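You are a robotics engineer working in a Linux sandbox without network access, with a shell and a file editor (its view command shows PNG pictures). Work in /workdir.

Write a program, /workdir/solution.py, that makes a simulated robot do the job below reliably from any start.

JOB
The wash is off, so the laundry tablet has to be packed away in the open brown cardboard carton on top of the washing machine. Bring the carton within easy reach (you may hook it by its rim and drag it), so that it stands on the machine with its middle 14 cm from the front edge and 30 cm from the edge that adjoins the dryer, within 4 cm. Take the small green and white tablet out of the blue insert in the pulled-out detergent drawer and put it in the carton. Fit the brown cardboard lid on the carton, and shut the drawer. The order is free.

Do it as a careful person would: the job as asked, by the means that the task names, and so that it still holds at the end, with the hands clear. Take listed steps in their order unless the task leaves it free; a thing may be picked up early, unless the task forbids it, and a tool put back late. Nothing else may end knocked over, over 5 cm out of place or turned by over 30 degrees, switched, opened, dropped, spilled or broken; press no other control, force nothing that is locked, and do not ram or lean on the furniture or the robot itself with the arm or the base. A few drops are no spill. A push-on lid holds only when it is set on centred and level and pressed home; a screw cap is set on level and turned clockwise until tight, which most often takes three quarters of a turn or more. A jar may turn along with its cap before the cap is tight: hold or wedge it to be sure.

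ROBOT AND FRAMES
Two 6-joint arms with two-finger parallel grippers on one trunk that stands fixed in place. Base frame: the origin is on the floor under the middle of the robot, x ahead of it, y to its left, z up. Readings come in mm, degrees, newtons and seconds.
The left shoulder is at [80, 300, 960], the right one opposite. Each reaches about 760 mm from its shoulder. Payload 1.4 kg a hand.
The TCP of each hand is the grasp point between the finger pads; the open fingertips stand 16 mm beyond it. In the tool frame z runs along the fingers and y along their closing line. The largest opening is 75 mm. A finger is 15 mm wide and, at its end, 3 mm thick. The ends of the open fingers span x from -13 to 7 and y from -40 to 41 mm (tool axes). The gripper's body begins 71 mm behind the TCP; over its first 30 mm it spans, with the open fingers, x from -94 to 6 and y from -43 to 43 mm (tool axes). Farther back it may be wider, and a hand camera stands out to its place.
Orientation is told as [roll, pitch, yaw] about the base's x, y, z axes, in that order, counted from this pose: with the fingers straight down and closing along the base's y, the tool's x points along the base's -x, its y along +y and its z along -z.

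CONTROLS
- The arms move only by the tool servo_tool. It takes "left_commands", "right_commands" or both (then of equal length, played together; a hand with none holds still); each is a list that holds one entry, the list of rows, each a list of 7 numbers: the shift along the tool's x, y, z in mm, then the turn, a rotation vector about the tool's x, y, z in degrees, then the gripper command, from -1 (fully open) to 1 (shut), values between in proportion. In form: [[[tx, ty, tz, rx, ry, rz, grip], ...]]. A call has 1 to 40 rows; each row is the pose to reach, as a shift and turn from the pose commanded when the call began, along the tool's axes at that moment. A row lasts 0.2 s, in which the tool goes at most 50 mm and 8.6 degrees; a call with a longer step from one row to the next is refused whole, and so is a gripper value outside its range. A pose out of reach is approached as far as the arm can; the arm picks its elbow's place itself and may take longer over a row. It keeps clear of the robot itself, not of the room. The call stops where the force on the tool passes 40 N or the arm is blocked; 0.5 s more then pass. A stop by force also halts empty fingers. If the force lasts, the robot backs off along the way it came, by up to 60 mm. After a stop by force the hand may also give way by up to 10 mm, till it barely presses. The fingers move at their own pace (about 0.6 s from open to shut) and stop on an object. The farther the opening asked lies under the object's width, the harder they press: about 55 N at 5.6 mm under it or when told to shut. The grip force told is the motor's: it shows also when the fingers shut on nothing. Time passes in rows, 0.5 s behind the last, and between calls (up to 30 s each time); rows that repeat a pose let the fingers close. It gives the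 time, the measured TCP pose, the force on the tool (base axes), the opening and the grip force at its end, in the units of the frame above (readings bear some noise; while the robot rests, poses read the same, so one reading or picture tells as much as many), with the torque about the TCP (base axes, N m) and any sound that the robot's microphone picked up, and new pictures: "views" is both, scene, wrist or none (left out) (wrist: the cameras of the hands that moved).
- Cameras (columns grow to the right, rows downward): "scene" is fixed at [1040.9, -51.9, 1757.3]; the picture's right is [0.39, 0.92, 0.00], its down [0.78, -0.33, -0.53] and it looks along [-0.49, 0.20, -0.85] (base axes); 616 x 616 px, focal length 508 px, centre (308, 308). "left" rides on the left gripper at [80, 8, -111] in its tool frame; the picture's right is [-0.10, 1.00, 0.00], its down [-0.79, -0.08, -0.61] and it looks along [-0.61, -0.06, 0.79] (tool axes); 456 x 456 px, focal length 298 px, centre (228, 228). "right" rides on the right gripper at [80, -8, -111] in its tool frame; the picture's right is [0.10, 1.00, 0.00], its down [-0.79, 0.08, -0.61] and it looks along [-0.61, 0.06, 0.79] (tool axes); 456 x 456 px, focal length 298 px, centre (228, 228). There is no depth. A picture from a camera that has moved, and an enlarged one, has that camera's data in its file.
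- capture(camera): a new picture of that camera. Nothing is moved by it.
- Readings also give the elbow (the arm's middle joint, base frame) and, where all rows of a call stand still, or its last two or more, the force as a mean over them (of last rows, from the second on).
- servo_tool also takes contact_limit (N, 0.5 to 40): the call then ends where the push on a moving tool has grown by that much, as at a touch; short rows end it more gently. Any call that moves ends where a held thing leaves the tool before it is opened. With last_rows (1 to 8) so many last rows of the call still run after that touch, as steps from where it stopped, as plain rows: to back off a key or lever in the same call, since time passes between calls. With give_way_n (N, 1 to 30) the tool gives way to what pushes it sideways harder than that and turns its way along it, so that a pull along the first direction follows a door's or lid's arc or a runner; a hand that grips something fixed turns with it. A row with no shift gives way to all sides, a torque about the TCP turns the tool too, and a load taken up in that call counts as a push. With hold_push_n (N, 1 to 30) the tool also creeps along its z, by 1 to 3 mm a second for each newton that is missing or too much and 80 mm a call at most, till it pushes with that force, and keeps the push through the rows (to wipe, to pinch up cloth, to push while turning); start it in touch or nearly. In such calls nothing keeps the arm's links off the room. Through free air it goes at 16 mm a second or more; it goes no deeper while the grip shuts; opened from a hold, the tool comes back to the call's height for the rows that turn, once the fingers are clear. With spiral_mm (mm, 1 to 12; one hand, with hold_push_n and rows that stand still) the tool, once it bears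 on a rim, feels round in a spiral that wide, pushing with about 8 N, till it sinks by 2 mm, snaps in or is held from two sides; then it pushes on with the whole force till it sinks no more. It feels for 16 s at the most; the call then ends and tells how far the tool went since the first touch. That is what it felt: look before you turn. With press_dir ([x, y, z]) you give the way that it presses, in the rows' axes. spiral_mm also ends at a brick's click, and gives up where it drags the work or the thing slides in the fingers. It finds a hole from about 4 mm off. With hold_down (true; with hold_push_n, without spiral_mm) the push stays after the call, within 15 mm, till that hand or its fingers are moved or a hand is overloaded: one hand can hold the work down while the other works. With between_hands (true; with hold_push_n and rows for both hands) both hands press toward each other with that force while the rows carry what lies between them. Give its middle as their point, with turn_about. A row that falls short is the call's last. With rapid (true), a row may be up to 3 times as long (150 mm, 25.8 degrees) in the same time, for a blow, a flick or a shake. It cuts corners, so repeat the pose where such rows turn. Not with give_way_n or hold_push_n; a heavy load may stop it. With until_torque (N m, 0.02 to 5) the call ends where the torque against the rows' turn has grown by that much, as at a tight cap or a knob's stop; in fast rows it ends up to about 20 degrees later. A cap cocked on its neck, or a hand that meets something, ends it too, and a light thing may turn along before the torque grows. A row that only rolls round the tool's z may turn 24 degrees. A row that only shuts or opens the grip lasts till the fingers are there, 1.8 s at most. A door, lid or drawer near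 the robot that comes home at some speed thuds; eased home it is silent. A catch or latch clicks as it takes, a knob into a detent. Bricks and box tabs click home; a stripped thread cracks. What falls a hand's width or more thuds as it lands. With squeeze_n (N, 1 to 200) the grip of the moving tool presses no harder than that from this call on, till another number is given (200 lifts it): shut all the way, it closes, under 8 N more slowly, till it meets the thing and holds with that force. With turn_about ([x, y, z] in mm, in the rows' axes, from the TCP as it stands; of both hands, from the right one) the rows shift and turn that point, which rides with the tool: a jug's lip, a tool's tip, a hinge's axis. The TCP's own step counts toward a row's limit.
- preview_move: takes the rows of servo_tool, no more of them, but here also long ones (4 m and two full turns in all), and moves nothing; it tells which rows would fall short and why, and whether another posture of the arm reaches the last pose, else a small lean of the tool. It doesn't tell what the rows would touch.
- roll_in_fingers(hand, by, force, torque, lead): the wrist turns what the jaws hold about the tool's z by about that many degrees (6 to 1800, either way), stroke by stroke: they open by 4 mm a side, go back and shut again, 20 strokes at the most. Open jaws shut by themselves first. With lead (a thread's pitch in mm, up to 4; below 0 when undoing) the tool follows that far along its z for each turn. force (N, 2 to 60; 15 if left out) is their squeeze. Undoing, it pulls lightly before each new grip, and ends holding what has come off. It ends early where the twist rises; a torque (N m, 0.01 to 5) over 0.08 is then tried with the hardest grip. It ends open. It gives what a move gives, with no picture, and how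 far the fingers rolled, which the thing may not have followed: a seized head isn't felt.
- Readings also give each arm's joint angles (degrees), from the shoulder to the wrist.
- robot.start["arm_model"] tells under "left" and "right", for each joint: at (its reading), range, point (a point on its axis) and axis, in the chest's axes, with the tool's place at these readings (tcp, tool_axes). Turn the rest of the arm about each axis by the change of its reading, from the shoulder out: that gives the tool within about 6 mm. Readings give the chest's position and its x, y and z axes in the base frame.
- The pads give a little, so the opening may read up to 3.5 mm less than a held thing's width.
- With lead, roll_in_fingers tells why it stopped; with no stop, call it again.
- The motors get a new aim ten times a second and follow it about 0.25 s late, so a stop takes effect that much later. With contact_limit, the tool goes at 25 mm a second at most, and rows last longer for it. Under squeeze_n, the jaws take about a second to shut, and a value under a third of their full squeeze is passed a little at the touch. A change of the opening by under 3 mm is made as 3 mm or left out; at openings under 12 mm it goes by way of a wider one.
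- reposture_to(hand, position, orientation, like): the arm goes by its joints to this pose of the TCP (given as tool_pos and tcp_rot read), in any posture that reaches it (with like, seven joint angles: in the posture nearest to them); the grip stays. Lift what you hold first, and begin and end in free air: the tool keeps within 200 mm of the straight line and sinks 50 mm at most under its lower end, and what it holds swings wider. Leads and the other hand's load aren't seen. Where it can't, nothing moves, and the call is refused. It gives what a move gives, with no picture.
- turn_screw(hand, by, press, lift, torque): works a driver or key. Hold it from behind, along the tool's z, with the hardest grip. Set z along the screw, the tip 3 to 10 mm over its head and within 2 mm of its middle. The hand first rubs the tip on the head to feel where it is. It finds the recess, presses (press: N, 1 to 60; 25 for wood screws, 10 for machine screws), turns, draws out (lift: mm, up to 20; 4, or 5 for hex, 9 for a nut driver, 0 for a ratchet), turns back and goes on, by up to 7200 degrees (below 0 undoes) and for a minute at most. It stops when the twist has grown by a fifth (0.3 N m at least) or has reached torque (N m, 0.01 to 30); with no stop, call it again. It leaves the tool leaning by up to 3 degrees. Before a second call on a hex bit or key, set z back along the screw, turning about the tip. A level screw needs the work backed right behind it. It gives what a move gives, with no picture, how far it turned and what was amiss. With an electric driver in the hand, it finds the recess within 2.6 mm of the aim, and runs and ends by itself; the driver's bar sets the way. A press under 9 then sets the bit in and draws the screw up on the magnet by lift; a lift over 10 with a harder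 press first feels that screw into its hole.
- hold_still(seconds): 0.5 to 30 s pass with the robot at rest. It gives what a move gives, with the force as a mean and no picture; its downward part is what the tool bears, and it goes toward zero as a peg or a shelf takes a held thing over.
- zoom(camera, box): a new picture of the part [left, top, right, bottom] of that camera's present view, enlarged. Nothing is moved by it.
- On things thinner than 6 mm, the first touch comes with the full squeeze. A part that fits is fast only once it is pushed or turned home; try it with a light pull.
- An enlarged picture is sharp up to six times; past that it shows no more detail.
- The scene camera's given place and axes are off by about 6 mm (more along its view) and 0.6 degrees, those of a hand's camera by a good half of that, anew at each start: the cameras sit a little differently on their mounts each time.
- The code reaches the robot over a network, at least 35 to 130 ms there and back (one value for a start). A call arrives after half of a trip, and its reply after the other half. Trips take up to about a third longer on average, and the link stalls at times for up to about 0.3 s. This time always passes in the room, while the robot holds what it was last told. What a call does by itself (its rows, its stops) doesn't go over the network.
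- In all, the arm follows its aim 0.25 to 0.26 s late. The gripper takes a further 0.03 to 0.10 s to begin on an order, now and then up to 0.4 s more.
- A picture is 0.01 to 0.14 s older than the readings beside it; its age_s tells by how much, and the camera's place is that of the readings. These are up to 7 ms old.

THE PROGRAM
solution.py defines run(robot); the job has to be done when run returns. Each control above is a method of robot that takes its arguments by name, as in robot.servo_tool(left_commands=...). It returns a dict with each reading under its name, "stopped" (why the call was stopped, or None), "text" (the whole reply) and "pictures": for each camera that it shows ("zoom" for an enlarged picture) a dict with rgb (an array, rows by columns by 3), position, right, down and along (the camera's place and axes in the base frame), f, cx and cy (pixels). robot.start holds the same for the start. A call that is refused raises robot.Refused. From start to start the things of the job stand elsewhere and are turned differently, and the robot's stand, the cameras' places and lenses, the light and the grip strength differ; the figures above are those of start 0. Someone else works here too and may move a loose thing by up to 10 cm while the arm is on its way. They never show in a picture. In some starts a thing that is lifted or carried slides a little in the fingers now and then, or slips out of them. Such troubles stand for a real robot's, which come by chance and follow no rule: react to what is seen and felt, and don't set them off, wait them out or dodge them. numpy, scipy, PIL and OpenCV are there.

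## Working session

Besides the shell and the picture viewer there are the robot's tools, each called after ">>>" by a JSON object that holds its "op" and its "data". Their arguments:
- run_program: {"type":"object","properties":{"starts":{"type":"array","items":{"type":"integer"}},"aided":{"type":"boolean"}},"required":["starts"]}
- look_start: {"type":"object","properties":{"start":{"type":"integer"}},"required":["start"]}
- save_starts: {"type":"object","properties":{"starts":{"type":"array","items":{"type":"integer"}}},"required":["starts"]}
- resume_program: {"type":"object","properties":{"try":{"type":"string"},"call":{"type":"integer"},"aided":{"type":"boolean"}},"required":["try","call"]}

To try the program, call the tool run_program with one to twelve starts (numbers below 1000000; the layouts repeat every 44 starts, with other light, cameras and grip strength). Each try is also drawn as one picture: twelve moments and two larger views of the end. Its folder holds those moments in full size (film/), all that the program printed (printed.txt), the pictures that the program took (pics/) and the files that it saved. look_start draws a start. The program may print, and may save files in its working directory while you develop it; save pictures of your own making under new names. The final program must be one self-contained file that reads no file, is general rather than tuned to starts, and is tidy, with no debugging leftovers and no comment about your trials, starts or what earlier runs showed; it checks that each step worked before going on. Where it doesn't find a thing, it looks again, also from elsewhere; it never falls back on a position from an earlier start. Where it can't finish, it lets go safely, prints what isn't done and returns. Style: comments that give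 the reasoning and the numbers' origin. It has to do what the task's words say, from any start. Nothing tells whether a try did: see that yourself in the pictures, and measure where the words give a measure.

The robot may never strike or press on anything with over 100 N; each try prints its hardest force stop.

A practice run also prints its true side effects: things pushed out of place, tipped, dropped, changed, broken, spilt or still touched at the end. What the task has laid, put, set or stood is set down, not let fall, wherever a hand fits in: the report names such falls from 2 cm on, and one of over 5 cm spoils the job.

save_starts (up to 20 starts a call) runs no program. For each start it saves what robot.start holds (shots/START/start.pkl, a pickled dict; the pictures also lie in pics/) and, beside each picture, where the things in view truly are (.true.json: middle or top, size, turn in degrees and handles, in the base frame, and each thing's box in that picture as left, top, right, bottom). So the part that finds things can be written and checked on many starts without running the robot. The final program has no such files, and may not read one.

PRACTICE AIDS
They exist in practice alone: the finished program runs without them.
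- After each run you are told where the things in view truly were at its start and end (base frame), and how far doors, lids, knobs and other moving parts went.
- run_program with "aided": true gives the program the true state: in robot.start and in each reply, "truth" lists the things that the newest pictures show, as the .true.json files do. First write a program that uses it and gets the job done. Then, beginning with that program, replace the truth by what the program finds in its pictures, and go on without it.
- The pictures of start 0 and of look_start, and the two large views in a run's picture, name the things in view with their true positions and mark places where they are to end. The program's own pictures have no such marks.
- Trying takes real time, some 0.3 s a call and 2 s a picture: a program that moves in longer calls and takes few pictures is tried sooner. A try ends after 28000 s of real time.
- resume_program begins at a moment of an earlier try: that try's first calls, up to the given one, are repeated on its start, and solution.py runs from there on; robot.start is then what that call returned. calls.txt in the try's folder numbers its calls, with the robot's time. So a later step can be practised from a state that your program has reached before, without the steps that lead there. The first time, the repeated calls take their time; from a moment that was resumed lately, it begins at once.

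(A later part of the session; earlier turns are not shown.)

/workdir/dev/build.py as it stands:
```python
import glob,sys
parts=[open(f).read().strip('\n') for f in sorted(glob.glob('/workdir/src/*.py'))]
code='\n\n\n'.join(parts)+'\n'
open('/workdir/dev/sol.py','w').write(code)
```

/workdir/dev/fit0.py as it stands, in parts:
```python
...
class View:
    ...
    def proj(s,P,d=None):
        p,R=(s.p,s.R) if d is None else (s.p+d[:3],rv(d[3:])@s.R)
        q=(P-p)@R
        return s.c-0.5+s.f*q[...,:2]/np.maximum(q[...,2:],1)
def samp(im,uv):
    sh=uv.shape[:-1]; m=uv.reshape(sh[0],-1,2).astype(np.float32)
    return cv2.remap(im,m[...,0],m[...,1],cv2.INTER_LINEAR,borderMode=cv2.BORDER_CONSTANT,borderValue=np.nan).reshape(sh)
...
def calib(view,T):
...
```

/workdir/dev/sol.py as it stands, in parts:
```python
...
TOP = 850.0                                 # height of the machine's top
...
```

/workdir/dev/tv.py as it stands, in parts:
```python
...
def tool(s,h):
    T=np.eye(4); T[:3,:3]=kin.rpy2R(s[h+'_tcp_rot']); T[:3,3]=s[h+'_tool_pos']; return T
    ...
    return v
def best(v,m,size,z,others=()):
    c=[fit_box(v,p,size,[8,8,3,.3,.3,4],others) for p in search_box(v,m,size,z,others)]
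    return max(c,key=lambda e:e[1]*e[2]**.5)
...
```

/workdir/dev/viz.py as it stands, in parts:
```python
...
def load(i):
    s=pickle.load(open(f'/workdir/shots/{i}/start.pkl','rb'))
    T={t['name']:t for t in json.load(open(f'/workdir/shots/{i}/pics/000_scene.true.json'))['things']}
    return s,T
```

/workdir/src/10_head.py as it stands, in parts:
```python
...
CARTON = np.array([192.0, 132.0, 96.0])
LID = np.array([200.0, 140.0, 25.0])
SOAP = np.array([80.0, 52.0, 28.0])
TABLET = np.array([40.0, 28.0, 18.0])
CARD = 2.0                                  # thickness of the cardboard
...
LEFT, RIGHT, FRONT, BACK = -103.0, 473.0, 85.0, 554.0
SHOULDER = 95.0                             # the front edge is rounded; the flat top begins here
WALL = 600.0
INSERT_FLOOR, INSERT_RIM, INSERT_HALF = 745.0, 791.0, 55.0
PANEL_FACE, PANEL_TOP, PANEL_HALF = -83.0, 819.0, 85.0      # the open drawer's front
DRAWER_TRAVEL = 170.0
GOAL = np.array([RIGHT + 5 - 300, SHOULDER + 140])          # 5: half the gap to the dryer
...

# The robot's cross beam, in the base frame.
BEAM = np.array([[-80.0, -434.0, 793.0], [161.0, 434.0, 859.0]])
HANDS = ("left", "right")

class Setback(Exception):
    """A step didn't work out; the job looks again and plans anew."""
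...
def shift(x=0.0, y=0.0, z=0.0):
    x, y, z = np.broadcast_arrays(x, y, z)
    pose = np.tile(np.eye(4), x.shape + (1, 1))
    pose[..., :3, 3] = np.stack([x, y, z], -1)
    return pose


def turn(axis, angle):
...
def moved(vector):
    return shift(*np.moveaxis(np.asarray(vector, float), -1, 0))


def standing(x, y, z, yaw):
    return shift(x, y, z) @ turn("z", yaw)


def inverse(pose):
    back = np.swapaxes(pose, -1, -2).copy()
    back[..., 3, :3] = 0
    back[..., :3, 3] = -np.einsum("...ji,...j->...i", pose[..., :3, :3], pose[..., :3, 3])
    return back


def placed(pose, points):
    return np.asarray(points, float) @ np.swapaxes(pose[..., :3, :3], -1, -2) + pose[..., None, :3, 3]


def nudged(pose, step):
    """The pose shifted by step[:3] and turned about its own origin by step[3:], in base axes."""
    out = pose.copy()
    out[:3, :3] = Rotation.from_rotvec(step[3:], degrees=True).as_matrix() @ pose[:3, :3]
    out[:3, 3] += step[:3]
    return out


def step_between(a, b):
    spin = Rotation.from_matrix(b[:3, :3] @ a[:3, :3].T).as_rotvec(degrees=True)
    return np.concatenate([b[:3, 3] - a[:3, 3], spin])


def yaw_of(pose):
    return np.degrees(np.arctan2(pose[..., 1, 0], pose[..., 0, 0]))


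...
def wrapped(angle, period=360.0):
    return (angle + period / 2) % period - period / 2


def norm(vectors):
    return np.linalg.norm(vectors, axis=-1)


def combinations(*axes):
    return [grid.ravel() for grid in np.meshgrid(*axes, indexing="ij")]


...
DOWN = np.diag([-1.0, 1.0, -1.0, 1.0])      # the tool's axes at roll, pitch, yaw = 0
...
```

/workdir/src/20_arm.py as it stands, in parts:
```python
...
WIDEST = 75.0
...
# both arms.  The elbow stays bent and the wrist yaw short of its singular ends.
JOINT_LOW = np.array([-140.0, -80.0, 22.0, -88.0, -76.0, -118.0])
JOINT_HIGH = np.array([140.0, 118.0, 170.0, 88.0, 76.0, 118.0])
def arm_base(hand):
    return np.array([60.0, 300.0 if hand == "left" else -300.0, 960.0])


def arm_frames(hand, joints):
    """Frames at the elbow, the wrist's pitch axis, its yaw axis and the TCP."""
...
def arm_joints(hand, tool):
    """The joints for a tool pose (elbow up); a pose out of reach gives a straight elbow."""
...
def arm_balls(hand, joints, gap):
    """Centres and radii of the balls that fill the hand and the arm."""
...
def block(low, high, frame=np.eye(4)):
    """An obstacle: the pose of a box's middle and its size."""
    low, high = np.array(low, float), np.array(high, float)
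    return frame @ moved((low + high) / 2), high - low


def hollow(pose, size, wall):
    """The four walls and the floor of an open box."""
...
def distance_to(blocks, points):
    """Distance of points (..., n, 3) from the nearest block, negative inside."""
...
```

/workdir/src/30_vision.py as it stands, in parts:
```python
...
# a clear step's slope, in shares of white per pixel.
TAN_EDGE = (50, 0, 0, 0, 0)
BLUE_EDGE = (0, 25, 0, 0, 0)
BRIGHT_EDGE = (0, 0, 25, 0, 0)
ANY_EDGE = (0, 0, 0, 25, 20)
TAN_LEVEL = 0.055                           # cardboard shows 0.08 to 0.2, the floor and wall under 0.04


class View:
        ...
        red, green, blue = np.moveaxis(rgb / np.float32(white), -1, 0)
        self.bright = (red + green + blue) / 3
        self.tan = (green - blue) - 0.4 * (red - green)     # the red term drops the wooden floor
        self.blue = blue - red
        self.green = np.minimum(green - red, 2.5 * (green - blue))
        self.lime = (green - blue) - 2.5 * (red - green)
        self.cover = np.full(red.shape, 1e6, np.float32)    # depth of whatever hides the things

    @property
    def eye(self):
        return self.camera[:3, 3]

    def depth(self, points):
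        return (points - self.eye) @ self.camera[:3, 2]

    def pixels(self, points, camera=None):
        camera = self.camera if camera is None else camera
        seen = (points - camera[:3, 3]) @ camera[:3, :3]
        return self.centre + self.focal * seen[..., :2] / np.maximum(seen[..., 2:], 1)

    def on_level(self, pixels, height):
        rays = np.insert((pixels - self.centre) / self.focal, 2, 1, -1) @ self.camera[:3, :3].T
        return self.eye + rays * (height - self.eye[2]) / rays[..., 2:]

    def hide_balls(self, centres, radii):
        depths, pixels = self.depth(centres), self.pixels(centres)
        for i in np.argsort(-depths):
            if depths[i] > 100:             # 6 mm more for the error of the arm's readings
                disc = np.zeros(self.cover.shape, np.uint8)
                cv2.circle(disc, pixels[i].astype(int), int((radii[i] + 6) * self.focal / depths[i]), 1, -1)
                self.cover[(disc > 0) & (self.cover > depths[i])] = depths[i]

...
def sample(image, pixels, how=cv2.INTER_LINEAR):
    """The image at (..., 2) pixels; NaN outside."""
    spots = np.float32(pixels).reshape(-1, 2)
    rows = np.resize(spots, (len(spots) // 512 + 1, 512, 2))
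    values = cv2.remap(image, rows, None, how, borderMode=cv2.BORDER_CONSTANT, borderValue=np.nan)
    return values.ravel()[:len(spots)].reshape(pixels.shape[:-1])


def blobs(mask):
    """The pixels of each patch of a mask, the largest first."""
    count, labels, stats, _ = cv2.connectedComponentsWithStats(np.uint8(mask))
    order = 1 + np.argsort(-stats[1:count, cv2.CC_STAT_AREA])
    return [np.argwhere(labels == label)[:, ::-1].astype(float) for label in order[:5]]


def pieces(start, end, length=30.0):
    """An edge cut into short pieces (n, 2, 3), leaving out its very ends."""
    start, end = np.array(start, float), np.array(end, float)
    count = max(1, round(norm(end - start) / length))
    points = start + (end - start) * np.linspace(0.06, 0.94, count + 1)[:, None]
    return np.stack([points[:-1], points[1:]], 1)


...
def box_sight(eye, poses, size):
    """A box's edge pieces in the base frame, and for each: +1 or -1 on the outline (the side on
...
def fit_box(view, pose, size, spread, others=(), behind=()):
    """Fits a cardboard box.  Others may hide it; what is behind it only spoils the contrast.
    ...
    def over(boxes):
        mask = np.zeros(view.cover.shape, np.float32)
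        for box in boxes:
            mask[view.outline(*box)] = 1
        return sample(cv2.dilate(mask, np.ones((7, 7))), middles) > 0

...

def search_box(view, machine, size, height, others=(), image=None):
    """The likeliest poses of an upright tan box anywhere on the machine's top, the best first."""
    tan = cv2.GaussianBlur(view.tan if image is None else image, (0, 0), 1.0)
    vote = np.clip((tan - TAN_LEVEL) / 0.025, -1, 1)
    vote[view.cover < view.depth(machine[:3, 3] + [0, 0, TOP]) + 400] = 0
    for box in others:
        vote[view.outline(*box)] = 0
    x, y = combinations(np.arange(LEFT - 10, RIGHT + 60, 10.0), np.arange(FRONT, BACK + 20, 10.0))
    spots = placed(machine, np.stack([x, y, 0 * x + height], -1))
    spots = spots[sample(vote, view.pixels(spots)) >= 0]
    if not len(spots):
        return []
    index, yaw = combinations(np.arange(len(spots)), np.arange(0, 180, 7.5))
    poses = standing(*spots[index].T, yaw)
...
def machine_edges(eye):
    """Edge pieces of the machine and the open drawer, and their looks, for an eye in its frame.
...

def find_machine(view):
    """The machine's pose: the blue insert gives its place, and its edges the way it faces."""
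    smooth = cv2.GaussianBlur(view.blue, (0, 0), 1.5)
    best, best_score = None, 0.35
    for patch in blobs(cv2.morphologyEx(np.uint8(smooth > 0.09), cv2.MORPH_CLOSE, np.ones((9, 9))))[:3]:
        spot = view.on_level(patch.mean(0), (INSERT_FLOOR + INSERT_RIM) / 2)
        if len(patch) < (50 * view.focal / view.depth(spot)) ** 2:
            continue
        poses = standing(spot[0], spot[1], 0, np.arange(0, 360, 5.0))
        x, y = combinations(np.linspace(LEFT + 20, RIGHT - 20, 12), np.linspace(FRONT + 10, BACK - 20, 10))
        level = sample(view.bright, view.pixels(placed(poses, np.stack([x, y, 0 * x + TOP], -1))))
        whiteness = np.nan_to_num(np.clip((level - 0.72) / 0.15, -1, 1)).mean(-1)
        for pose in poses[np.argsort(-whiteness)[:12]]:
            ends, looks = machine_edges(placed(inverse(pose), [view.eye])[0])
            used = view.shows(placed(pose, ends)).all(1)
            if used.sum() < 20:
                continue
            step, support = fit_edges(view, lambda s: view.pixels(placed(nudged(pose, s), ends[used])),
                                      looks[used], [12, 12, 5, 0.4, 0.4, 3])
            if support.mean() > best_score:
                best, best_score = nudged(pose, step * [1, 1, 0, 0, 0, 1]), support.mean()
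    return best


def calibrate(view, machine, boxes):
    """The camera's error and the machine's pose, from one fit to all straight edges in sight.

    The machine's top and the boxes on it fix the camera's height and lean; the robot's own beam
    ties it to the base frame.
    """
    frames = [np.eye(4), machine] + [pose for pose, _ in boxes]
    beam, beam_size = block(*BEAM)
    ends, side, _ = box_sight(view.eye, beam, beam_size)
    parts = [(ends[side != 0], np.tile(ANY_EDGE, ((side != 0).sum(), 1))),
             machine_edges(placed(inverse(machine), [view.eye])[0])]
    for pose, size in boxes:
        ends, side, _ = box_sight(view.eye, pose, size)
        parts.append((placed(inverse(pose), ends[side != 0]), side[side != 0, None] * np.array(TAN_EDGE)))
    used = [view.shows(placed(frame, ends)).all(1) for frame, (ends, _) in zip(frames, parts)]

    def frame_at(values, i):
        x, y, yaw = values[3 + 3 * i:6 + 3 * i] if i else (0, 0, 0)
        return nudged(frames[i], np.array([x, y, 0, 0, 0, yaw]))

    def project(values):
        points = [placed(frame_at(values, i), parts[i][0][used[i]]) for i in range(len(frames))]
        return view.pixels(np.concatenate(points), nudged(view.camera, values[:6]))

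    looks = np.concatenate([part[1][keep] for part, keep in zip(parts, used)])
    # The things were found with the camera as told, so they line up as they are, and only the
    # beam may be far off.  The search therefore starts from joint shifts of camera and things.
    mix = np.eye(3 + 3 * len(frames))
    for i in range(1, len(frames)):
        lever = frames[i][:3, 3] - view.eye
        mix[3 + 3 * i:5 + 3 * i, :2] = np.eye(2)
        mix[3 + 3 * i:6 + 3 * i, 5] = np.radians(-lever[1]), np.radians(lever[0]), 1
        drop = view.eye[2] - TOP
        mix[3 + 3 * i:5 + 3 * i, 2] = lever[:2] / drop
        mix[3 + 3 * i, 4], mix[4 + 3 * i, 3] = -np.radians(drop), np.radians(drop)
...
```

View /workdir/dev/a.png

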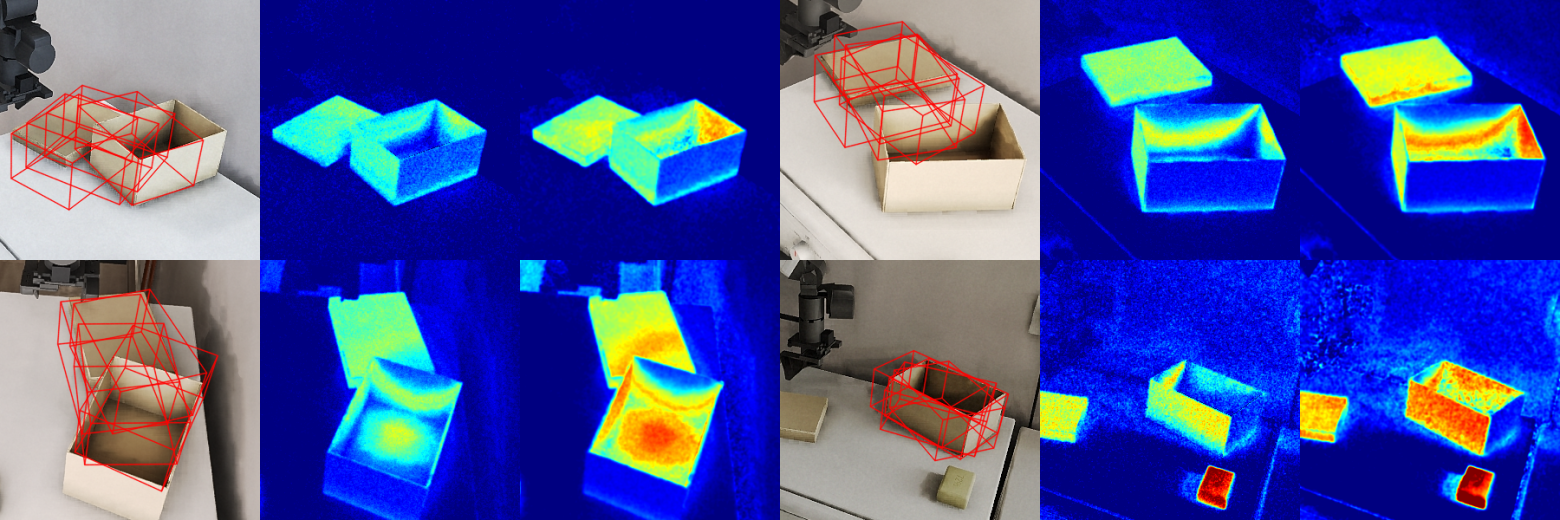

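```bash
cd /workdir; python3 - <<'E'
s=open('src/30_vision.py').read()
s=s.replace("TAN_EDGE = (50, 0, 0, 0, 0)","TAN_EDGE = (35, -8, 0, 0, 0)")
s=s.replace("TAN_LEVEL = 0.055                           # cardboard shows 0.08 to 0.2, the floor and wall under 0.04\n","")
s=s.replace('''    @property
    def eye(self):''','''    def cardboard(self):
        """From +1 where a pixel is tan to -1 where it isn't; 0 where the arms hide it.

        Cardboard has 0.1 to 0.2 of tan for its brightness, the floor and wall under 0.06.
        Brightly lit sides are washed out, but stay warmer than the machine's top.
        """
        tan, blue, bright = (cv2.GaussianBlur(image, (0, 0), 1.0) for image in (self.tan, self.blue, self.bright))
        vote = np.maximum((tan / (bright + 0.15) - 0.075) / 0.03,
                          np.minimum((-blue - 0.085) / 0.03, (bright - 0.82) / 0.05))
        return np.clip(vote, -1, 1) * (self.cover > 1e5)

    @property
    def eye(self):''')
s=s.replace('''others=(), image=None):''','''others=()):''')
s=s.replace('''    tan = cv2.GaussianBlur(view.tan if image is None else image, (0, 0), 1.0)
    vote = np.clip((tan - TAN_LEVEL) / 0.025, -1, 1)
    vote[view.cover < view.depth(machine[:3, 3] + [0, 0, TOP]) + 400] = 0
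''','''    vote = view.cardboard()
''')
open('src/30_vision.py','w').write(s)
E
cd dev; python3 build.py; export OMP_NUM_THREADS=1; (python3 tv.py 0 30 > o1.txt & python3 tv.py 30 60 > o2.txt; wait); cat o1.txt o2.txt | python3 -c "
import sys,numpy as np
A=[]
for l in sys.stdin:
    v=[float(x) for x in l.replace('|',' ').replace('m0',' ').replace('m',' ').replace('c',' ').replace('l',' ').replace('s',' ').split()]
    if max(map(abs,v[3:-1]))>7 or v[10]<.85 or v[16]<.85: print(l.rstrip())
    if max(map(abs,v[3:-1]))<20: A.append(v)
A=np.array(A); print(A.mean(0).round(1)); print(A.std(0).round(1))"
```

```text
 0 m0 -19.9  -5.7 m  -0.8   6.8  -0.1 | c  -1.3   8.0  -2.0  -0.1 0.87 1.00 | l   1.0   6.4   0.7  -1.3 1.00 0.32 1.7s
10 m0  -6.8 -10.5 m   0.3   3.7   0.1 | c  -2.2   4.6  -0.1  -0.5 0.96 1.00 | l  -6.0   7.2  -2.8  -0.7 1.00 0.97 1.4s
11 m0   1.4   5.1 m   1.7   0.1   0.0 | c   2.0   0.8   2.6  -0.5 0.79 1.00 | l   0.8   0.3   1.0   0.2 0.94 0.66 1.5s
21 m0   4.5  -7.5 m  -1.8   2.4   0.1 | c  -7.3   4.4  -3.5   0.1 0.81 1.00 | l  -3.7   1.9  -0.4   0.0 1.00 1.00 1.6s
32 m0  -7.9   4.5 m   0.2   8.7  -0.2 | c   1.1   8.5  -0.8  -1.0 1.00 1.00 | l  -1.2   8.2  -1.8   0.2 1.00 1.00 1.8s
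40 m0 -19.3  -6.5 m   1.0   6.8  -0.2 | c   0.7   6.2  -0.1  -0.9 1.00 1.00 | l  -2.3   7.9  -1.1   0.1 0.98 0.84 1.6s
42 m0  -5.8  13.1 m  -0.7  16.5  -0.2 | c   1.5  13.0   2.1  -0.8 0.96 1.00 | l  -0.6  16.8   0.4   0.1 1.00 1.00 1.6s
44 m0  -7.7   0.1 m  -0.7  15.2  -0.2 | c  -0.4  15.2  -1.2  -0.2 1.00 1.00 | l   0.8  14.7   0.8  -0.8 1.00 0.37 1.6s
46 m0  14.8 -14.7 m   1.0   1.0   0.1 | c  -1.3   1.1   0.4  -1.0 0.83 1.00 | l  -4.8   2.4  -1.6   0.2 0.99 0.74 1.6s
49 m0 -13.8   1.8 m  -1.9  -7.8  -0.3 | c  -3.1 -14.1  -2.5  -0.6 0.98 1.00 | l  -1.7 -11.7  -1.5   0.1 0.98 1.00 2.0s
54 m0   3.0  -2.6 m  -0.5   9.7  -0.2 | c  -2.1  10.0  -1.8  -0.6 1.00 1.00 | l  -3.2  12.3  -1.7  -0.5 0.98 1.00 1.5s
58 m0  -4.9  12.3 m  -1.8  -3.2   0.1 | c  -2.4  -8.2  -5.0   0.2 1.00 1.00 | l   0.3  -3.0  -0.8  -0.1 1.00 1.00 2.2s
[29.5 -1.8 -2.8  0.2  1.2 -0.   0.   1.3 -0.6 -0.3  1.   1.  -1.7  1.9
 -1.2 -0.   1.   0.9  1.7]
[17.3  9.8 11.1  1.3  3.9  0.1  2.2  4.6  2.1  0.5  0.1  0.   2.   4.1
  1.1  0.5  0.   0.2  0.2]
```

```bash
cd /workdir/dev; cat > geo3.py <<'E'
from fit0 import *
from viz import *
S=[]
for i in range(60):
    s,T=load(i); v=View(s['pictures']['scene']); x,W,sd,P=calib(v,T)
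    l=cv2.GaussianBlur(np.log(v.L+0.06),(0,0),0.8); v.gx=cv2.Sobel(l,cv2.CV_32F,1,0)/8; v.gy=cv2.Sobel(l,cv2.CV_32F,0,1)/8
    S.append((v,x))
def scan(name,X,Y,Rr,zs):
    a,b,r,z=np.meshgrid(X,Y,Rr,np.linspace(*zs,12),indexing='ij'); tot=0
    for v,x in S:
        d=np.stack([a-v.p[0],b-v.p[1]],-1); d/=np.linalg.norm(d,axis=-1,keepdims=True)
        for sg in(1,-1):
            P=np.stack([a-sg*r*d[...,1],b+sg*r*d[...,0],z],-1); uv=v.proj(P,x); t=uv[...,-1,:]-uv[...,0,:]; t/=np.linalg.norm(t,axis=-1,keepdims=True)
            g=np.nan_to_num(-samp(v.gx,uv)*t[...,1,None]+samp(v.gy,uv)*t[...,0,None])
            tot=tot+np.abs(np.tanh(g/0.08).mean(-1))
    k=np.unravel_index(tot.argmax(),tot.shape); print(name,X[k[0]],Y[k[1]],Rr[k[2]],tot.max())
ar=np.arange
scan('pole',ar(-70,20,3.),ar(-9,10,1.5),ar(12,28,1.),(950,1150))
scan('column',ar(-30,70,4.),ar(-9,10,3.),ar(50,100,1.5),(300,600))
E
python3 geo3.py
```

```text
pole -46.0 0.0 26.0 64.2218307728889
column 2.0 0.0 84.5 57.05079679007659
```

```bash
cd /workdir/src; python3 - <<'E'
s=open('10_head.py').read()
s=s.replace('''# The robot's cross beam, in the base frame.
BEAM = np.array([[-80.0, -434.0, 793.0], [161.0, 434.0, 859.0]])
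''','''# The robot's own cross beam, and its camera pole and column (x, radius, from z, to z).
BEAM = np.array([[-80.0, -434.0, 793.0], [161.0, 434.0, 859.0]])
POSTS = ((-46.0, 26.0, 900.0, 1400.0), (0.0, 85.0, 300.0, 600.0))
''')
open('10_head.py','w').write(s)
s=open('20_arm.py').read()
s=s.replace("-80.0, 22.0,","-80.0, 32.0,")
open('20_arm.py','w').write(s)
s=open('30_vision.py').read()
s=s.replace('''    beam, beam_size = block(*BEAM)
    ends, side, _ = box_sight(view.eye, beam, beam_size)
    parts = [(ends[side != 0], np.tile(ANY_EDGE, ((side != 0).sum(), 1))),
             machine_edges(placed(inverse(machine), [view.eye])[0])]
''','''    parts = [robot_edges(view.eye), machine_edges(placed(inverse(machine), [view.eye])[0])]
''')
s=s.replace('''def find_machine(view):''','''def robot_edges(eye):
    """The outline of the robot's beam and posts, which are darker than the room."""
    ends, side, _ = box_sight(eye, *block(*BEAM))
    cuts = [np.where(side[:, None, None] > 0, ends, ends[:, ::-1])[side != 0]]
    for x, radius, low, high in POSTS:
        across = np.cross([x, 0, 0] - eye, [0, 0, 1])
        across *= radius / norm(across)
        cuts += [pieces([x, 0, low] - across, [x, 0, high] - across),
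                 pieces([x, 0, high] + across, [x, 0, low] + across)]
    ends = np.concatenate(cuts)
    return ends, np.tile(-np.array(BRIGHT_EDGE), (len(ends), 1))


def find_machine(view):''')
s=s.replace("the robot's own beam\n    ties it","the robot's own frame\n    ties it").replace("only the\n    # beam may","only the\n    # robot may")
open('30_vision.py','w').write(s)
E
cat > 40_motion.py <<'E'
# ---------------------------------------------------------------- moving

class Link:
    """The robot, and its latest readings."""

    def __init__(self, robot):
        self.robot, self.readings = robot, robot.start

    def call(self, name, **arguments):
        try:
            reply = getattr(self.robot, name)(**arguments)
        except self.robot.Refused as refusal:
            raise Setback(f"{name} was refused: {refusal}")
        if "left_tool_pos" in reply:
            self.readings = reply
        return reply


class Arm:
    """One arm.  Rows count from the commanded pose, which isn't read back, so it is kept here."""

    def __init__(self, link, hand):
        self.link, self.hand = link, hand
        self.aim, self.gap = self.pose, min(self.opening, WIDEST)
        self.load = np.zeros((0, 4))        # balls in the tool's frame that fill what is carried

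    @property
    def pose(self):
        roll, pitch, yaw = self.link.readings[self.hand + "_tcp_rot"]
        return (moved(self.link.readings[self.hand + "_tool_pos"])
                @ turn("z", yaw) @ turn("y", pitch) @ turn("x", roll) @ DOWN)

    @property
    def opening(self):
        return self.link.readings[self.hand + "_finger_gap"]

    @property
    def force(self):
        return np.array(self.link.readings[self.hand + "_wrist_force"])

    def balls(self):
        return arm_balls(self.hand, arm_joints(self.hand, self.pose), self.opening)

    def play(self, poses, **options):
        """Runs through the poses, one a row, and gives the last reply."""
        for first in range(0, len(poses), 40):
            part = np.array(poses[first:first + 40])
            steps = inverse(self.aim) @ part
            rows = np.column_stack([steps[:, :3, 3], Rotation.from_matrix(steps[:, :3, :3]).as_rotvec(degrees=True),
                                    np.full(len(part), 1 - 2 * self.gap / WIDEST)])
            reply = self.link.call("servo_tool", **{self.hand + "_commands": [rows.tolist()]}, **options)
            self.aim = part[-1]
            if reply["stopped"]:
                self.aim = self.pose
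                raise Setback(reply["stopped"])
            if "out of reach" in reply["text"] and norm(self.aim[:3, 3] - self.pose[:3, 3]) > 15:
                self.aim = self.pose
        return reply

    def glide(self, *goals, pace=10.0):
        """Goes straight from pose to pose, by pace mm a row at most."""
        poses = [self.aim]
        for goal in goals:
            start, step = poses[-1], step_between(poses[-1], goal)
            count = int(max(norm(step[:3]) / pace, norm(step[3:]) / min(pace / 4, 7))) + 1
            poses += [nudged(start, step * (i + 1) / count) for i in range(count)]
        return self.play(poses[1:])

    def offset(self, goal):
        """The command for a goal near by: it keeps the present lead of the command over the tool."""
        return nudged(goal, step_between(self.pose, self.aim))

    def settle(self, goal, within=2.5):
        """Takes out what the soft joints left over.  In free air that is never much."""
        for _ in range(3):
            miss = step_between(self.pose, goal)
            if norm(miss[:3]) < within and norm(miss[3:]) < within / 2:
                return
            aim = nudged(self.aim, 0.85 * miss)
            if norm(aim[:3, 3] - goal[:3, 3]) > 22:
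                raise Setback("something holds the hand back")
            self.glide(aim)

    def grip(self, gap, **options):
        self.gap = gap
        return self.play([self.aim], **options)

    def clearance(self, joints, blocks, gap=None, skip=()):
        """The least distance of the arm, and of its load, from the blocks."""
        centres, radii = arm_balls(self.hand, joints, self.gap if gap is None else gap)
        radii[list(skip)] = -1000
        if len(self.load):
            centres = np.concatenate([centres, placed(arm_frames(self.hand, joints)[3], self.load[:, :3])], -2)
            radii = np.concatenate([radii, self.load[:, 3]])
        return (distance_to(blocks, centres) - radii).min(-1)

    def routes(self, start, goal):
        """Ways from joints to joints, the likeliest first: direct, over the top, then at random."""
        lift = np.array([0, -1.0, 0, 0, 0, 0])
        for a, b in sorted(itertools.product((0, 5, 10, 18, 30, 45), repeat=2), key=sum):
            yield np.array([start, start + a * lift, goal + b * lift, goal])
        rng = np.random.default_rng(0)
        for width in np.linspace(5, 35, 400):
            yield np.array([start, *(end + width * (lift + 0.7 * rng.normal(size=6)) for end in (start, goal)), goal])

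    def travel(self, goal, blocks, pace=36.0):
        """Goes to a pose through free air, with 18 mm to spare except near the two ends."""
        ends = arm_joints(self.hand, np.array([self.aim, goal]))
        spare = self.clearance(ends, blocks)
        low, high = np.minimum(JOINT_LOW, ends.min(0)), np.maximum(JOINT_HIGH, ends.max(0))
        for route in self.routes(*ends):
            route = np.clip(route, low, high)
            joints = np.concatenate([np.linspace(a, b, int(np.abs(b - a).max() / 1.5) + 2)
                                     for a, b in zip(route, route[1:])])
            poses = arm_frames(self.hand, joints)[3]
            way = np.cumsum(np.append(0, norm(np.diff(poses[:, :3, 3], axis=0))))
            needed = np.minimum(18, np.minimum(spare[0] + 0.15 * way, spare[1] + 0.15 * (way[-1] - way)) - 3)
            if (self.clearance(joints, blocks) >= needed).all():
                break
        else:
            raise Setback(f"the {self.hand} arm has no clear way")
        rows = []
        for a, b in zip(route, route[1:]):
            count = 1
            while np.abs(b - a).max() > 1e-6:
                leg = arm_frames(self.hand, np.linspace(a, b, count + 1))[3]
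                steps = np.array([step_between(p, q) for p, q in zip(leg, leg[1:])])
                if norm(steps[:, :3]).max() < pace and norm(steps[:, 3:]).max() < pace / 4.5:
                    rows += [*leg[1:], leg[-1]]             # the repeated row keeps the corner
                    break
                count += 1
        if rows:
            self.play(rows)
E
cat > 50_scene.py <<'E'
# ---------------------------------------------------------------- what stands where

FLAT_SPREAD = (8, 8, 1.5, 0.3, 0.3, 4)      # how far off a thing on the machine's top may be
FREE_SPREAD = (9, 9, 9, 4, 4, 4)            # and one in the hand or on the carton
SURE = 0.75                                 # share of the edges in sight that a true fit has


def levelled(pose, size):
    return standing(*pose[:2, 3], TOP + size[2] / 2, yaw_of(pose))


class Scene:
    """Finds the things and keeps their poses in the base frame."""

    def __init__(self, link, arms):
        self.link, self.arms = link, arms
        self.camera_error, self.white, self.overview = np.zeros(6), None, None
        self.machine = self.carton = self.lid = self.soap = self.tablet = None
        self.drawer_out = DRAWER_TRAVEL

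    # -- pictures

    def view(self, picture):
        view = View(picture, self.camera_error, self.white)
        for arm in self.arms.values():
            view.hide_balls(*arm.balls())
        return view

    def wide_view(self):
        self.picture = self.link.call("capture", camera="scene")["pictures"]["scene"]
        self.overview = self.view(self.picture)
        return self.overview

    def close_view(self, point, radius):
        """An enlarged picture of what lies within a radius of a point."""
        whole = self.overview
        size = whole.cover.shape[0]
        side = int(np.clip(2 * radius * whole.focal / whole.depth(point), size / 6, size))
        left, top = (int(np.clip(c - side / 2, 0, size - side)) for c in whole.pixels(point))
        reply = self.link.call("zoom", camera="scene", box=[left, top, left + side, top + side])
        return self.view(reply["pictures"]["zoom"])

    def hand_view(self, arm):
        return View(self.link.call("capture", camera=arm.hand)["pictures"][arm.hand])

    def hidden(self, centres, radii, points):
        """The share of the points that balls (..., n, 3) hide from the scene camera."""
        rays = points - self.overview.eye
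        lengths = norm(rays)
        centres = centres - self.overview.eye
        along = centres @ np.swapaxes(rays / lengths[..., None], -1, -2)
        covers = (norm(centres)[..., None] ** 2 - along ** 2 < (radii[:, None] + 6) ** 2)
        return (covers & (along < lengths[..., None, :])).any(-2).mean(-1)

    # -- finding

    def find_box(self, view, size, others=()):
        fits = [fit_box(view, pose, size, FLAT_SPREAD, others)
                for pose in search_box(view, self.machine, size, TOP + size[2] / 2, others)]
        pose, support, _ = max(fits, key=lambda fit: fit[1] * fit[2] ** 0.3, default=(None, 0, 0))
        return pose if support >= SURE else None

    def locate(self):
        """Finds the machine and trues the camera; tells whether that worked."""
        self.camera_error = np.zeros(6)
        view = self.wide_view()
        machine = find_machine(view)
        if machine is None:
            return False
        self.machine = machine
        x, y = combinations(np.linspace(LEFT + 20, RIGHT - 20, 30), np.linspace(FRONT + 40, BACK - 20, 30))
        spots = view.pixels(placed(machine, np.stack([x, y, 0 * x + TOP], -1)))
        colours = np.stack([sample(np.float32(self.picture["rgb"][..., i]), spots) for i in range(3)], -1)
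        self.white = np.median(colours[sample(view.bright, spots) > 0.8], 0)
        view, boxes = self.view(self.picture), []
        for size in (CARTON, LID):
            pose = self.find_box(view, size, boxes)
            if pose is not None:
                spot = view.on_level(view.pixels(pose[:3, 3]), TOP + size[2] / 2)
                boxes.append((standing(*spot, yaw_of(pose)), size))
        self.camera_error, self.machine = calibrate(view, machine, boxes)
        self.overview = self.view(self.picture)
        return True

    def sight_things(self, view):
        """Finds carton, lid and soap anywhere on the machine; what isn't found is None."""
        self.carton = self.find_box(view, CARTON)
        self.lid = self.find_box(view, LID, [] if self.carton is None else [(self.carton, CARTON)])
        self.soap = None
        for patch in blobs(cv2.GaussianBlur(view.lime, (0, 0), 1.5) > 0.09):
            spots = view.on_level(patch, TOP + 0.7 * SOAP[2])
            (x, y), (length, width), yaw = cv2.minAreaRect(np.float32(spots[:, :2]))
            if 1200 < length * width < 12000 and self.on_top(np.array([x, y, TOP]), -100):
                self.soap = standing(x, y, TOP + SOAP[2] / 2, yaw), np.array([length, width, SOAP[2]])
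                break

    def survey(self):
        """Finds the things in the whole picture and measures them in enlarged ones."""
        self.sight_things(self.wide_view())
        if self.carton is None:
            raise Setback("the carton isn't to be seen")
        if self.lid is None:
            self.measure_covered_carton()
        else:
            self.confirm("carton", 15)
            self.confirm("lid", 15)

    def confirm(self, name, within):
        """Measures the carton or the lid on the machine anew; it may have been moved meanwhile."""
        size, other = (CARTON, (self.lid, LID)) if name == "carton" else (LID, (self.carton, CARTON))
        before = getattr(self, name)
        view = self.close_view(before[:3, 3], 165)
        pose, support, share = fit_box(view, before, size, FLAT_SPREAD, [] if other[0] is None else [other])
        if share > 0.15:
            if support < SURE - 0.05 or norm(pose[:2, 3] - before[:2, 3]) > within:
                raise Setback(f"the {name} isn't where it was")
            setattr(self, name, levelled(pose, size))
        return getattr(self, name) @ inverse(before)

    def measure_covered_carton(self):
        """Fits the lid on the carton, seated or askew, and the carton by what shows below it."""
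        view = self.close_view(self.carton[:3, 3] + [0, 0, 20], 185)
        seat = self.carton @ SEAT
        starts = [seat] + [seat @ shift(z=20) @ turn("z", heading) @ shift(15) @ turn("y", 9) @ turn("z", -heading)
                           for heading in range(0, 360, 45)]
        fits = [fit_box(view, start, LID, FREE_SPREAD, behind=[(self.carton, CARTON)]) for start in starts]
        lid, support, _ = max(fits, key=lambda fit: fit[1])
        # An open carton has nearly the outline of a shut one, but a dark inside.
        x, y = combinations(*(np.linspace(-0.4, 0.4, 12) * side for side in LID[:2]))
        face = sample(view.bright, view.pixels(placed(lid, np.stack([x, y, 0 * x + LID[2] / 2], -1))))
        if support < SURE or np.nanpercentile(face, 10) < 0.6 * np.nanpercentile(face, 90):
            self.lid = None
            self.confirm("carton", 15)
            return
        self.lid = lid
        pose, support, _ = fit_box(view, self.carton, CARTON, FLAT_SPREAD, [(lid, LID)])
        if support >= SURE:
            self.carton = levelled(pose, CARTON)

    def sight_tablet(self, view):
        """The tablet's pose by its green top, on whichever surface the line of sight meets."""
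        green = cv2.GaussianBlur(view.green / (view.bright + 0.15), (0, 0), 1.5)
        for patch in blobs(green > 0.12):
            for floor, holds in ((TOP + LID[2], self.on_lid), (TOP, self.on_top), (INSERT_FLOOR, self.in_drawer)):
                spots = view.on_level(patch, floor + TABLET[2] - 2)
                (x, y), sides, yaw = cv2.minAreaRect(np.float32(spots[:, :2]))
                if holds(np.array([x, y, floor])) and 10 < min(sides) and 25 < max(sides) < 70:
                    return standing(x, y, floor + TABLET[2] / 2, yaw + 90 * (sides[1] > sides[0]))
        return None

    # -- places

    def local(self, points):
        return placed(inverse(self.machine), np.reshape(points, (-1, 3))).reshape(np.shape(points))

    def on_top(self, points, margin=0.0):
        x, y = np.moveaxis(self.local(points)[..., :2], -1, 0)
        return (x > LEFT + margin) & (x < RIGHT - margin) & (y > SHOULDER + margin) & (y < BACK - margin)

    def on_lid(self, point):
        return self.lid is not None and distance_to([(self.lid, LID)], point[None])[0] < 3

    def in_drawer(self, point):
        x, y, _ = self.local(point)
        return abs(x) < PANEL_HALF and PANEL_FACE < y < FRONT

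    def footing(self, poses, size, load=(0.0, 0.0)):
        """How far a load on an upright box lies within the part of its outline that the top bears."""
        run = np.linspace(-0.5, 0.5, 25)
        ring = np.array([p for t in run for p in ((t, -0.5, 0), (t, 0.5, 0), (-0.5, t, 0), (0.5, t, 0))]) * size
        ways = np.radians(np.arange(0, 360, 7.5))
        reach = (ring[:, :2] - load) @ np.array([np.cos(ways), np.sin(ways)])
        borne = self.on_top(placed(poses, ring))
        return np.where(borne[..., None], np.float32(reach), np.float32(-100)).max(-2).min(-1)

    def off_goal(self, poses):
        return norm(self.local(poses[..., :3, 3])[..., :2] - GOAL)

    def drawer_blocks(self, out):
        """The drawer's panel first, then its handle, tray and insert."""
        frame = self.machine @ shift(y=DRAWER_TRAVEL - out)
        parts = [block((-PANEL_HALF, PANEL_FACE, 740), (PANEL_HALF, PANEL_FACE + 13, PANEL_TOP), frame),
                 block((-43, PANEL_FACE - 32, 768), (43, PANEL_FACE, 782), frame)]
        if out > 10:
            insert = frame @ shift(z=INSERT_RIM - 25)
            parts += [block((-80, PANEL_FACE, 720), (80, FRONT, INSERT_FLOOR - 2), frame),
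                      *hollow(insert, np.array([2 * INSERT_HALF, 2 * INSERT_HALF, 50]), 3)[:4]]
        return parts

    def blocks(self, arm, carton=True, lid=True, drawer=True):
        """All that an arm has to keep clear of."""
        other = next(a for a in self.arms.values() if a is not arm)
        centres, radii = other.balls()
        base = arm_base(arm.hand)
        found = [block((LEFT, FRONT, 0), (RIGHT, BACK, TOP), self.machine),
                 block((RIGHT, FRONT - 25, 0), (RIGHT + 620, BACK, TOP), self.machine),     # dryer
                 block((100, FRONT - 30, 0), (RIGHT, FRONT, 803), self.machine),            # dial, keys, door
                 block((-2000, WALL, 0), (2000, WALL + 500, 2500), self.machine),
                 block(*BEAM), block((-75, -30, 850), (-15, 30, 2000)),
                 block(base - [35, 35, 100], base + [35, 35, 20]),
                 block((centres - radii[:, None]).min(0), (centres + radii[:, None]).max(0))]
        if self.soap is not None:
            found.append(self.soap)
        if drawer:
            found += self.drawer_blocks(self.drawer_out)
        if carton and self.carton is not None:
            found += hollow(self.carton, CARTON, CARD)
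        if lid and self.lid is not None:
            found.append((self.lid, LID))
        return found
E
cat >> 10_head.py <<'E'


SEAT = shift(z=(CARTON[2] - LID[2]) / 2 + CARD)             # the seated lid in the carton's frame
E
cat > /workdir/dev/fake.py <<'E'
from sol import *
import viz, kin, copy
class Fake:
    "replays a saved start; zooms are cut from the wide picture"
    class Refused(Exception): pass
    def __init__(s,i): s.start,s.T=viz.load(i)
    def capture(s,camera): return {'pictures':s.start['pictures']}
    def zoom(s,camera,box):
        p=dict(s.start['pictures'][camera]); k=616/(box[2]-box[0])
        p['rgb']=cv2.resize(p['rgb'][box[1]:box[3],box[0]:box[2]],(616,616),interpolation=cv2.INTER_CUBIC)
        p['f']*=k; p['cx']=(p['cx']-box[0])*k; p['cy']=(p['cy']-box[1])*k
        return {'pictures':{'zoom':p}}
def e(p,t): return (np.append(p[:2,3]-t['centre'][:2],wrapped(yaw_of(p)-t['yaw'],180)) if p is not None else np.full(3,99.))
if __name__=='__main__':
    import sys
    for i in range(int(sys.argv[1]),60,2):
        r=Fake(i); l=Link(r); arms={h:Arm(l,h) for h in HANDS}; sc=Scene(l,arms); T=r.T
        assert sc.locate(); sc.sight_things(sc.overview)
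        tab=sc.sight_tablet(sc.close_view(sc.machine[:3,3]+[0,0,760],100))
        so=T.get('laundry soap bar')
        print(i,*np.concatenate([e(sc.machine@turn('z',90),T['laundry tablet']),e(sc.carton,T['keepsake box']),e(sc.lid,T['keepsake box lid']),e(tab,T['laundry tablet'])]).round(1),'#',None if sc.soap is None else (sc.local(sc.soap[0][:3,3]).round()[:2],sc.soap[1].round()[:2]), e(sc.soap[0],so).round() if so and sc.soap else '')
E
cd ../dev; python3 build.py; export OMP_NUM_THREADS=1; (python3 fake.py 0 > o1.txt & python3 fake.py 1 > o2.txt; wait); cat o1.txt o2.txt | python3 -c "
import sys,numpy as np
A=[]
for l in sys.stdin:
    v=[float(x) for x in l.split('#')[0].split()]
    if max(map(abs,v[1:]))>6 or 'None' in l or v[0]<4: print(l.rstrip())
    if max(map(abs,v[1:]))<20: A.append(v)
A=np.array(A); print(A.mean(0).round(1)); print(A.std(0).round(1))"
```

```text
0 -0.1 0.9 0.0 -1.4 2.6 -0.0 -0.9 1.2 -0.2 1.8 0.4 -6.7 # (array([406., 262.]), array([49., 84.])) [ -1.  -1. -88.]
2 2.7 0.4 -0.0 2.2 0.1 -0.5 0.7 0.9 0.5 2.8 -1.5 -0.6 # (array([409., 267.]), array([90., 58.]))
12 -0.2 2.4 0.0 -1.8 5.2 0.2 -1.3 2.5 0.3 99.0 99.0 99.0 # (array([404., 184.]), array([ 49., 107.])) [ -2.  -5. -87.]
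28 1.2 0.6 0.0 0.5 1.5 0.1 -3.1 1.1 -0.4 99.0 99.0 99.0 # (array([399., 145.]), array([80., 47.]))
58 -3.7 -3.4 0.1 -5.4 -8.4 0.2 -3.3 -4.3 -0.2 -2.0 -0.8 -0.1 # (array([392., 131.]), array([42., 77.])) [  5.   8. -89.]
1 -1.3 0.7 -0.0 0.2 2.5 0.0 -1.4 1.8 0.2 -0.9 -1.1 0.5 # (array([408., 150.]), array([91., 48.]))
3 -1.2 1.0 -0.1 99.0 99.0 99.0 -1.3 0.8 -0.6 5.6 -17.4 -58.6 # (array([358., 212.]), array([ 51., 105.]))
19 1.9 0.8 -0.2 0.1 0.2 -0.3 -0.4 1.1 0.2 99.0 99.0 99.0 # (array([348., 217.]), array([49., 79.]))
37 0.9 -0.7 -0.1 1.8 -1.3 -0.2 -0.1 -1.1 -0.2 2.8 -12.1 76.4 # (array([404., 129.]), array([50., 92.]))
49 -1.9 -7.1 -0.3 -2.9 -11.7 -1.5 -1.9 -10.1 0.1 -1.9 -4.1 -1.0 # (array([409., 258.]), array([ 63., 101.])) [-11.  -5.  79.]
51 1.2 1.2 0.1 -1.6 2.5 0.4 -2.1 2.1 0.3 -0.4 0.5 6.3 # (array([365., 217.]), array([82., 59.])) [ 2.  1. -1.]
59 0.2 -2.4 -0.1 2.3 -2.2 -0.2 1.8 -1.4 0.7 -0.4 -2.1 -0.4 # None
[30.4  0.7  0.3  0.   0.2  0.6 -0.3 -0.8  0.7  0.   0.9 -0.5 -0.2]
[17.5  1.4  1.9  0.1  1.7  2.9  0.5  1.3  2.1  0.4  1.3  1.5  2. ]
```

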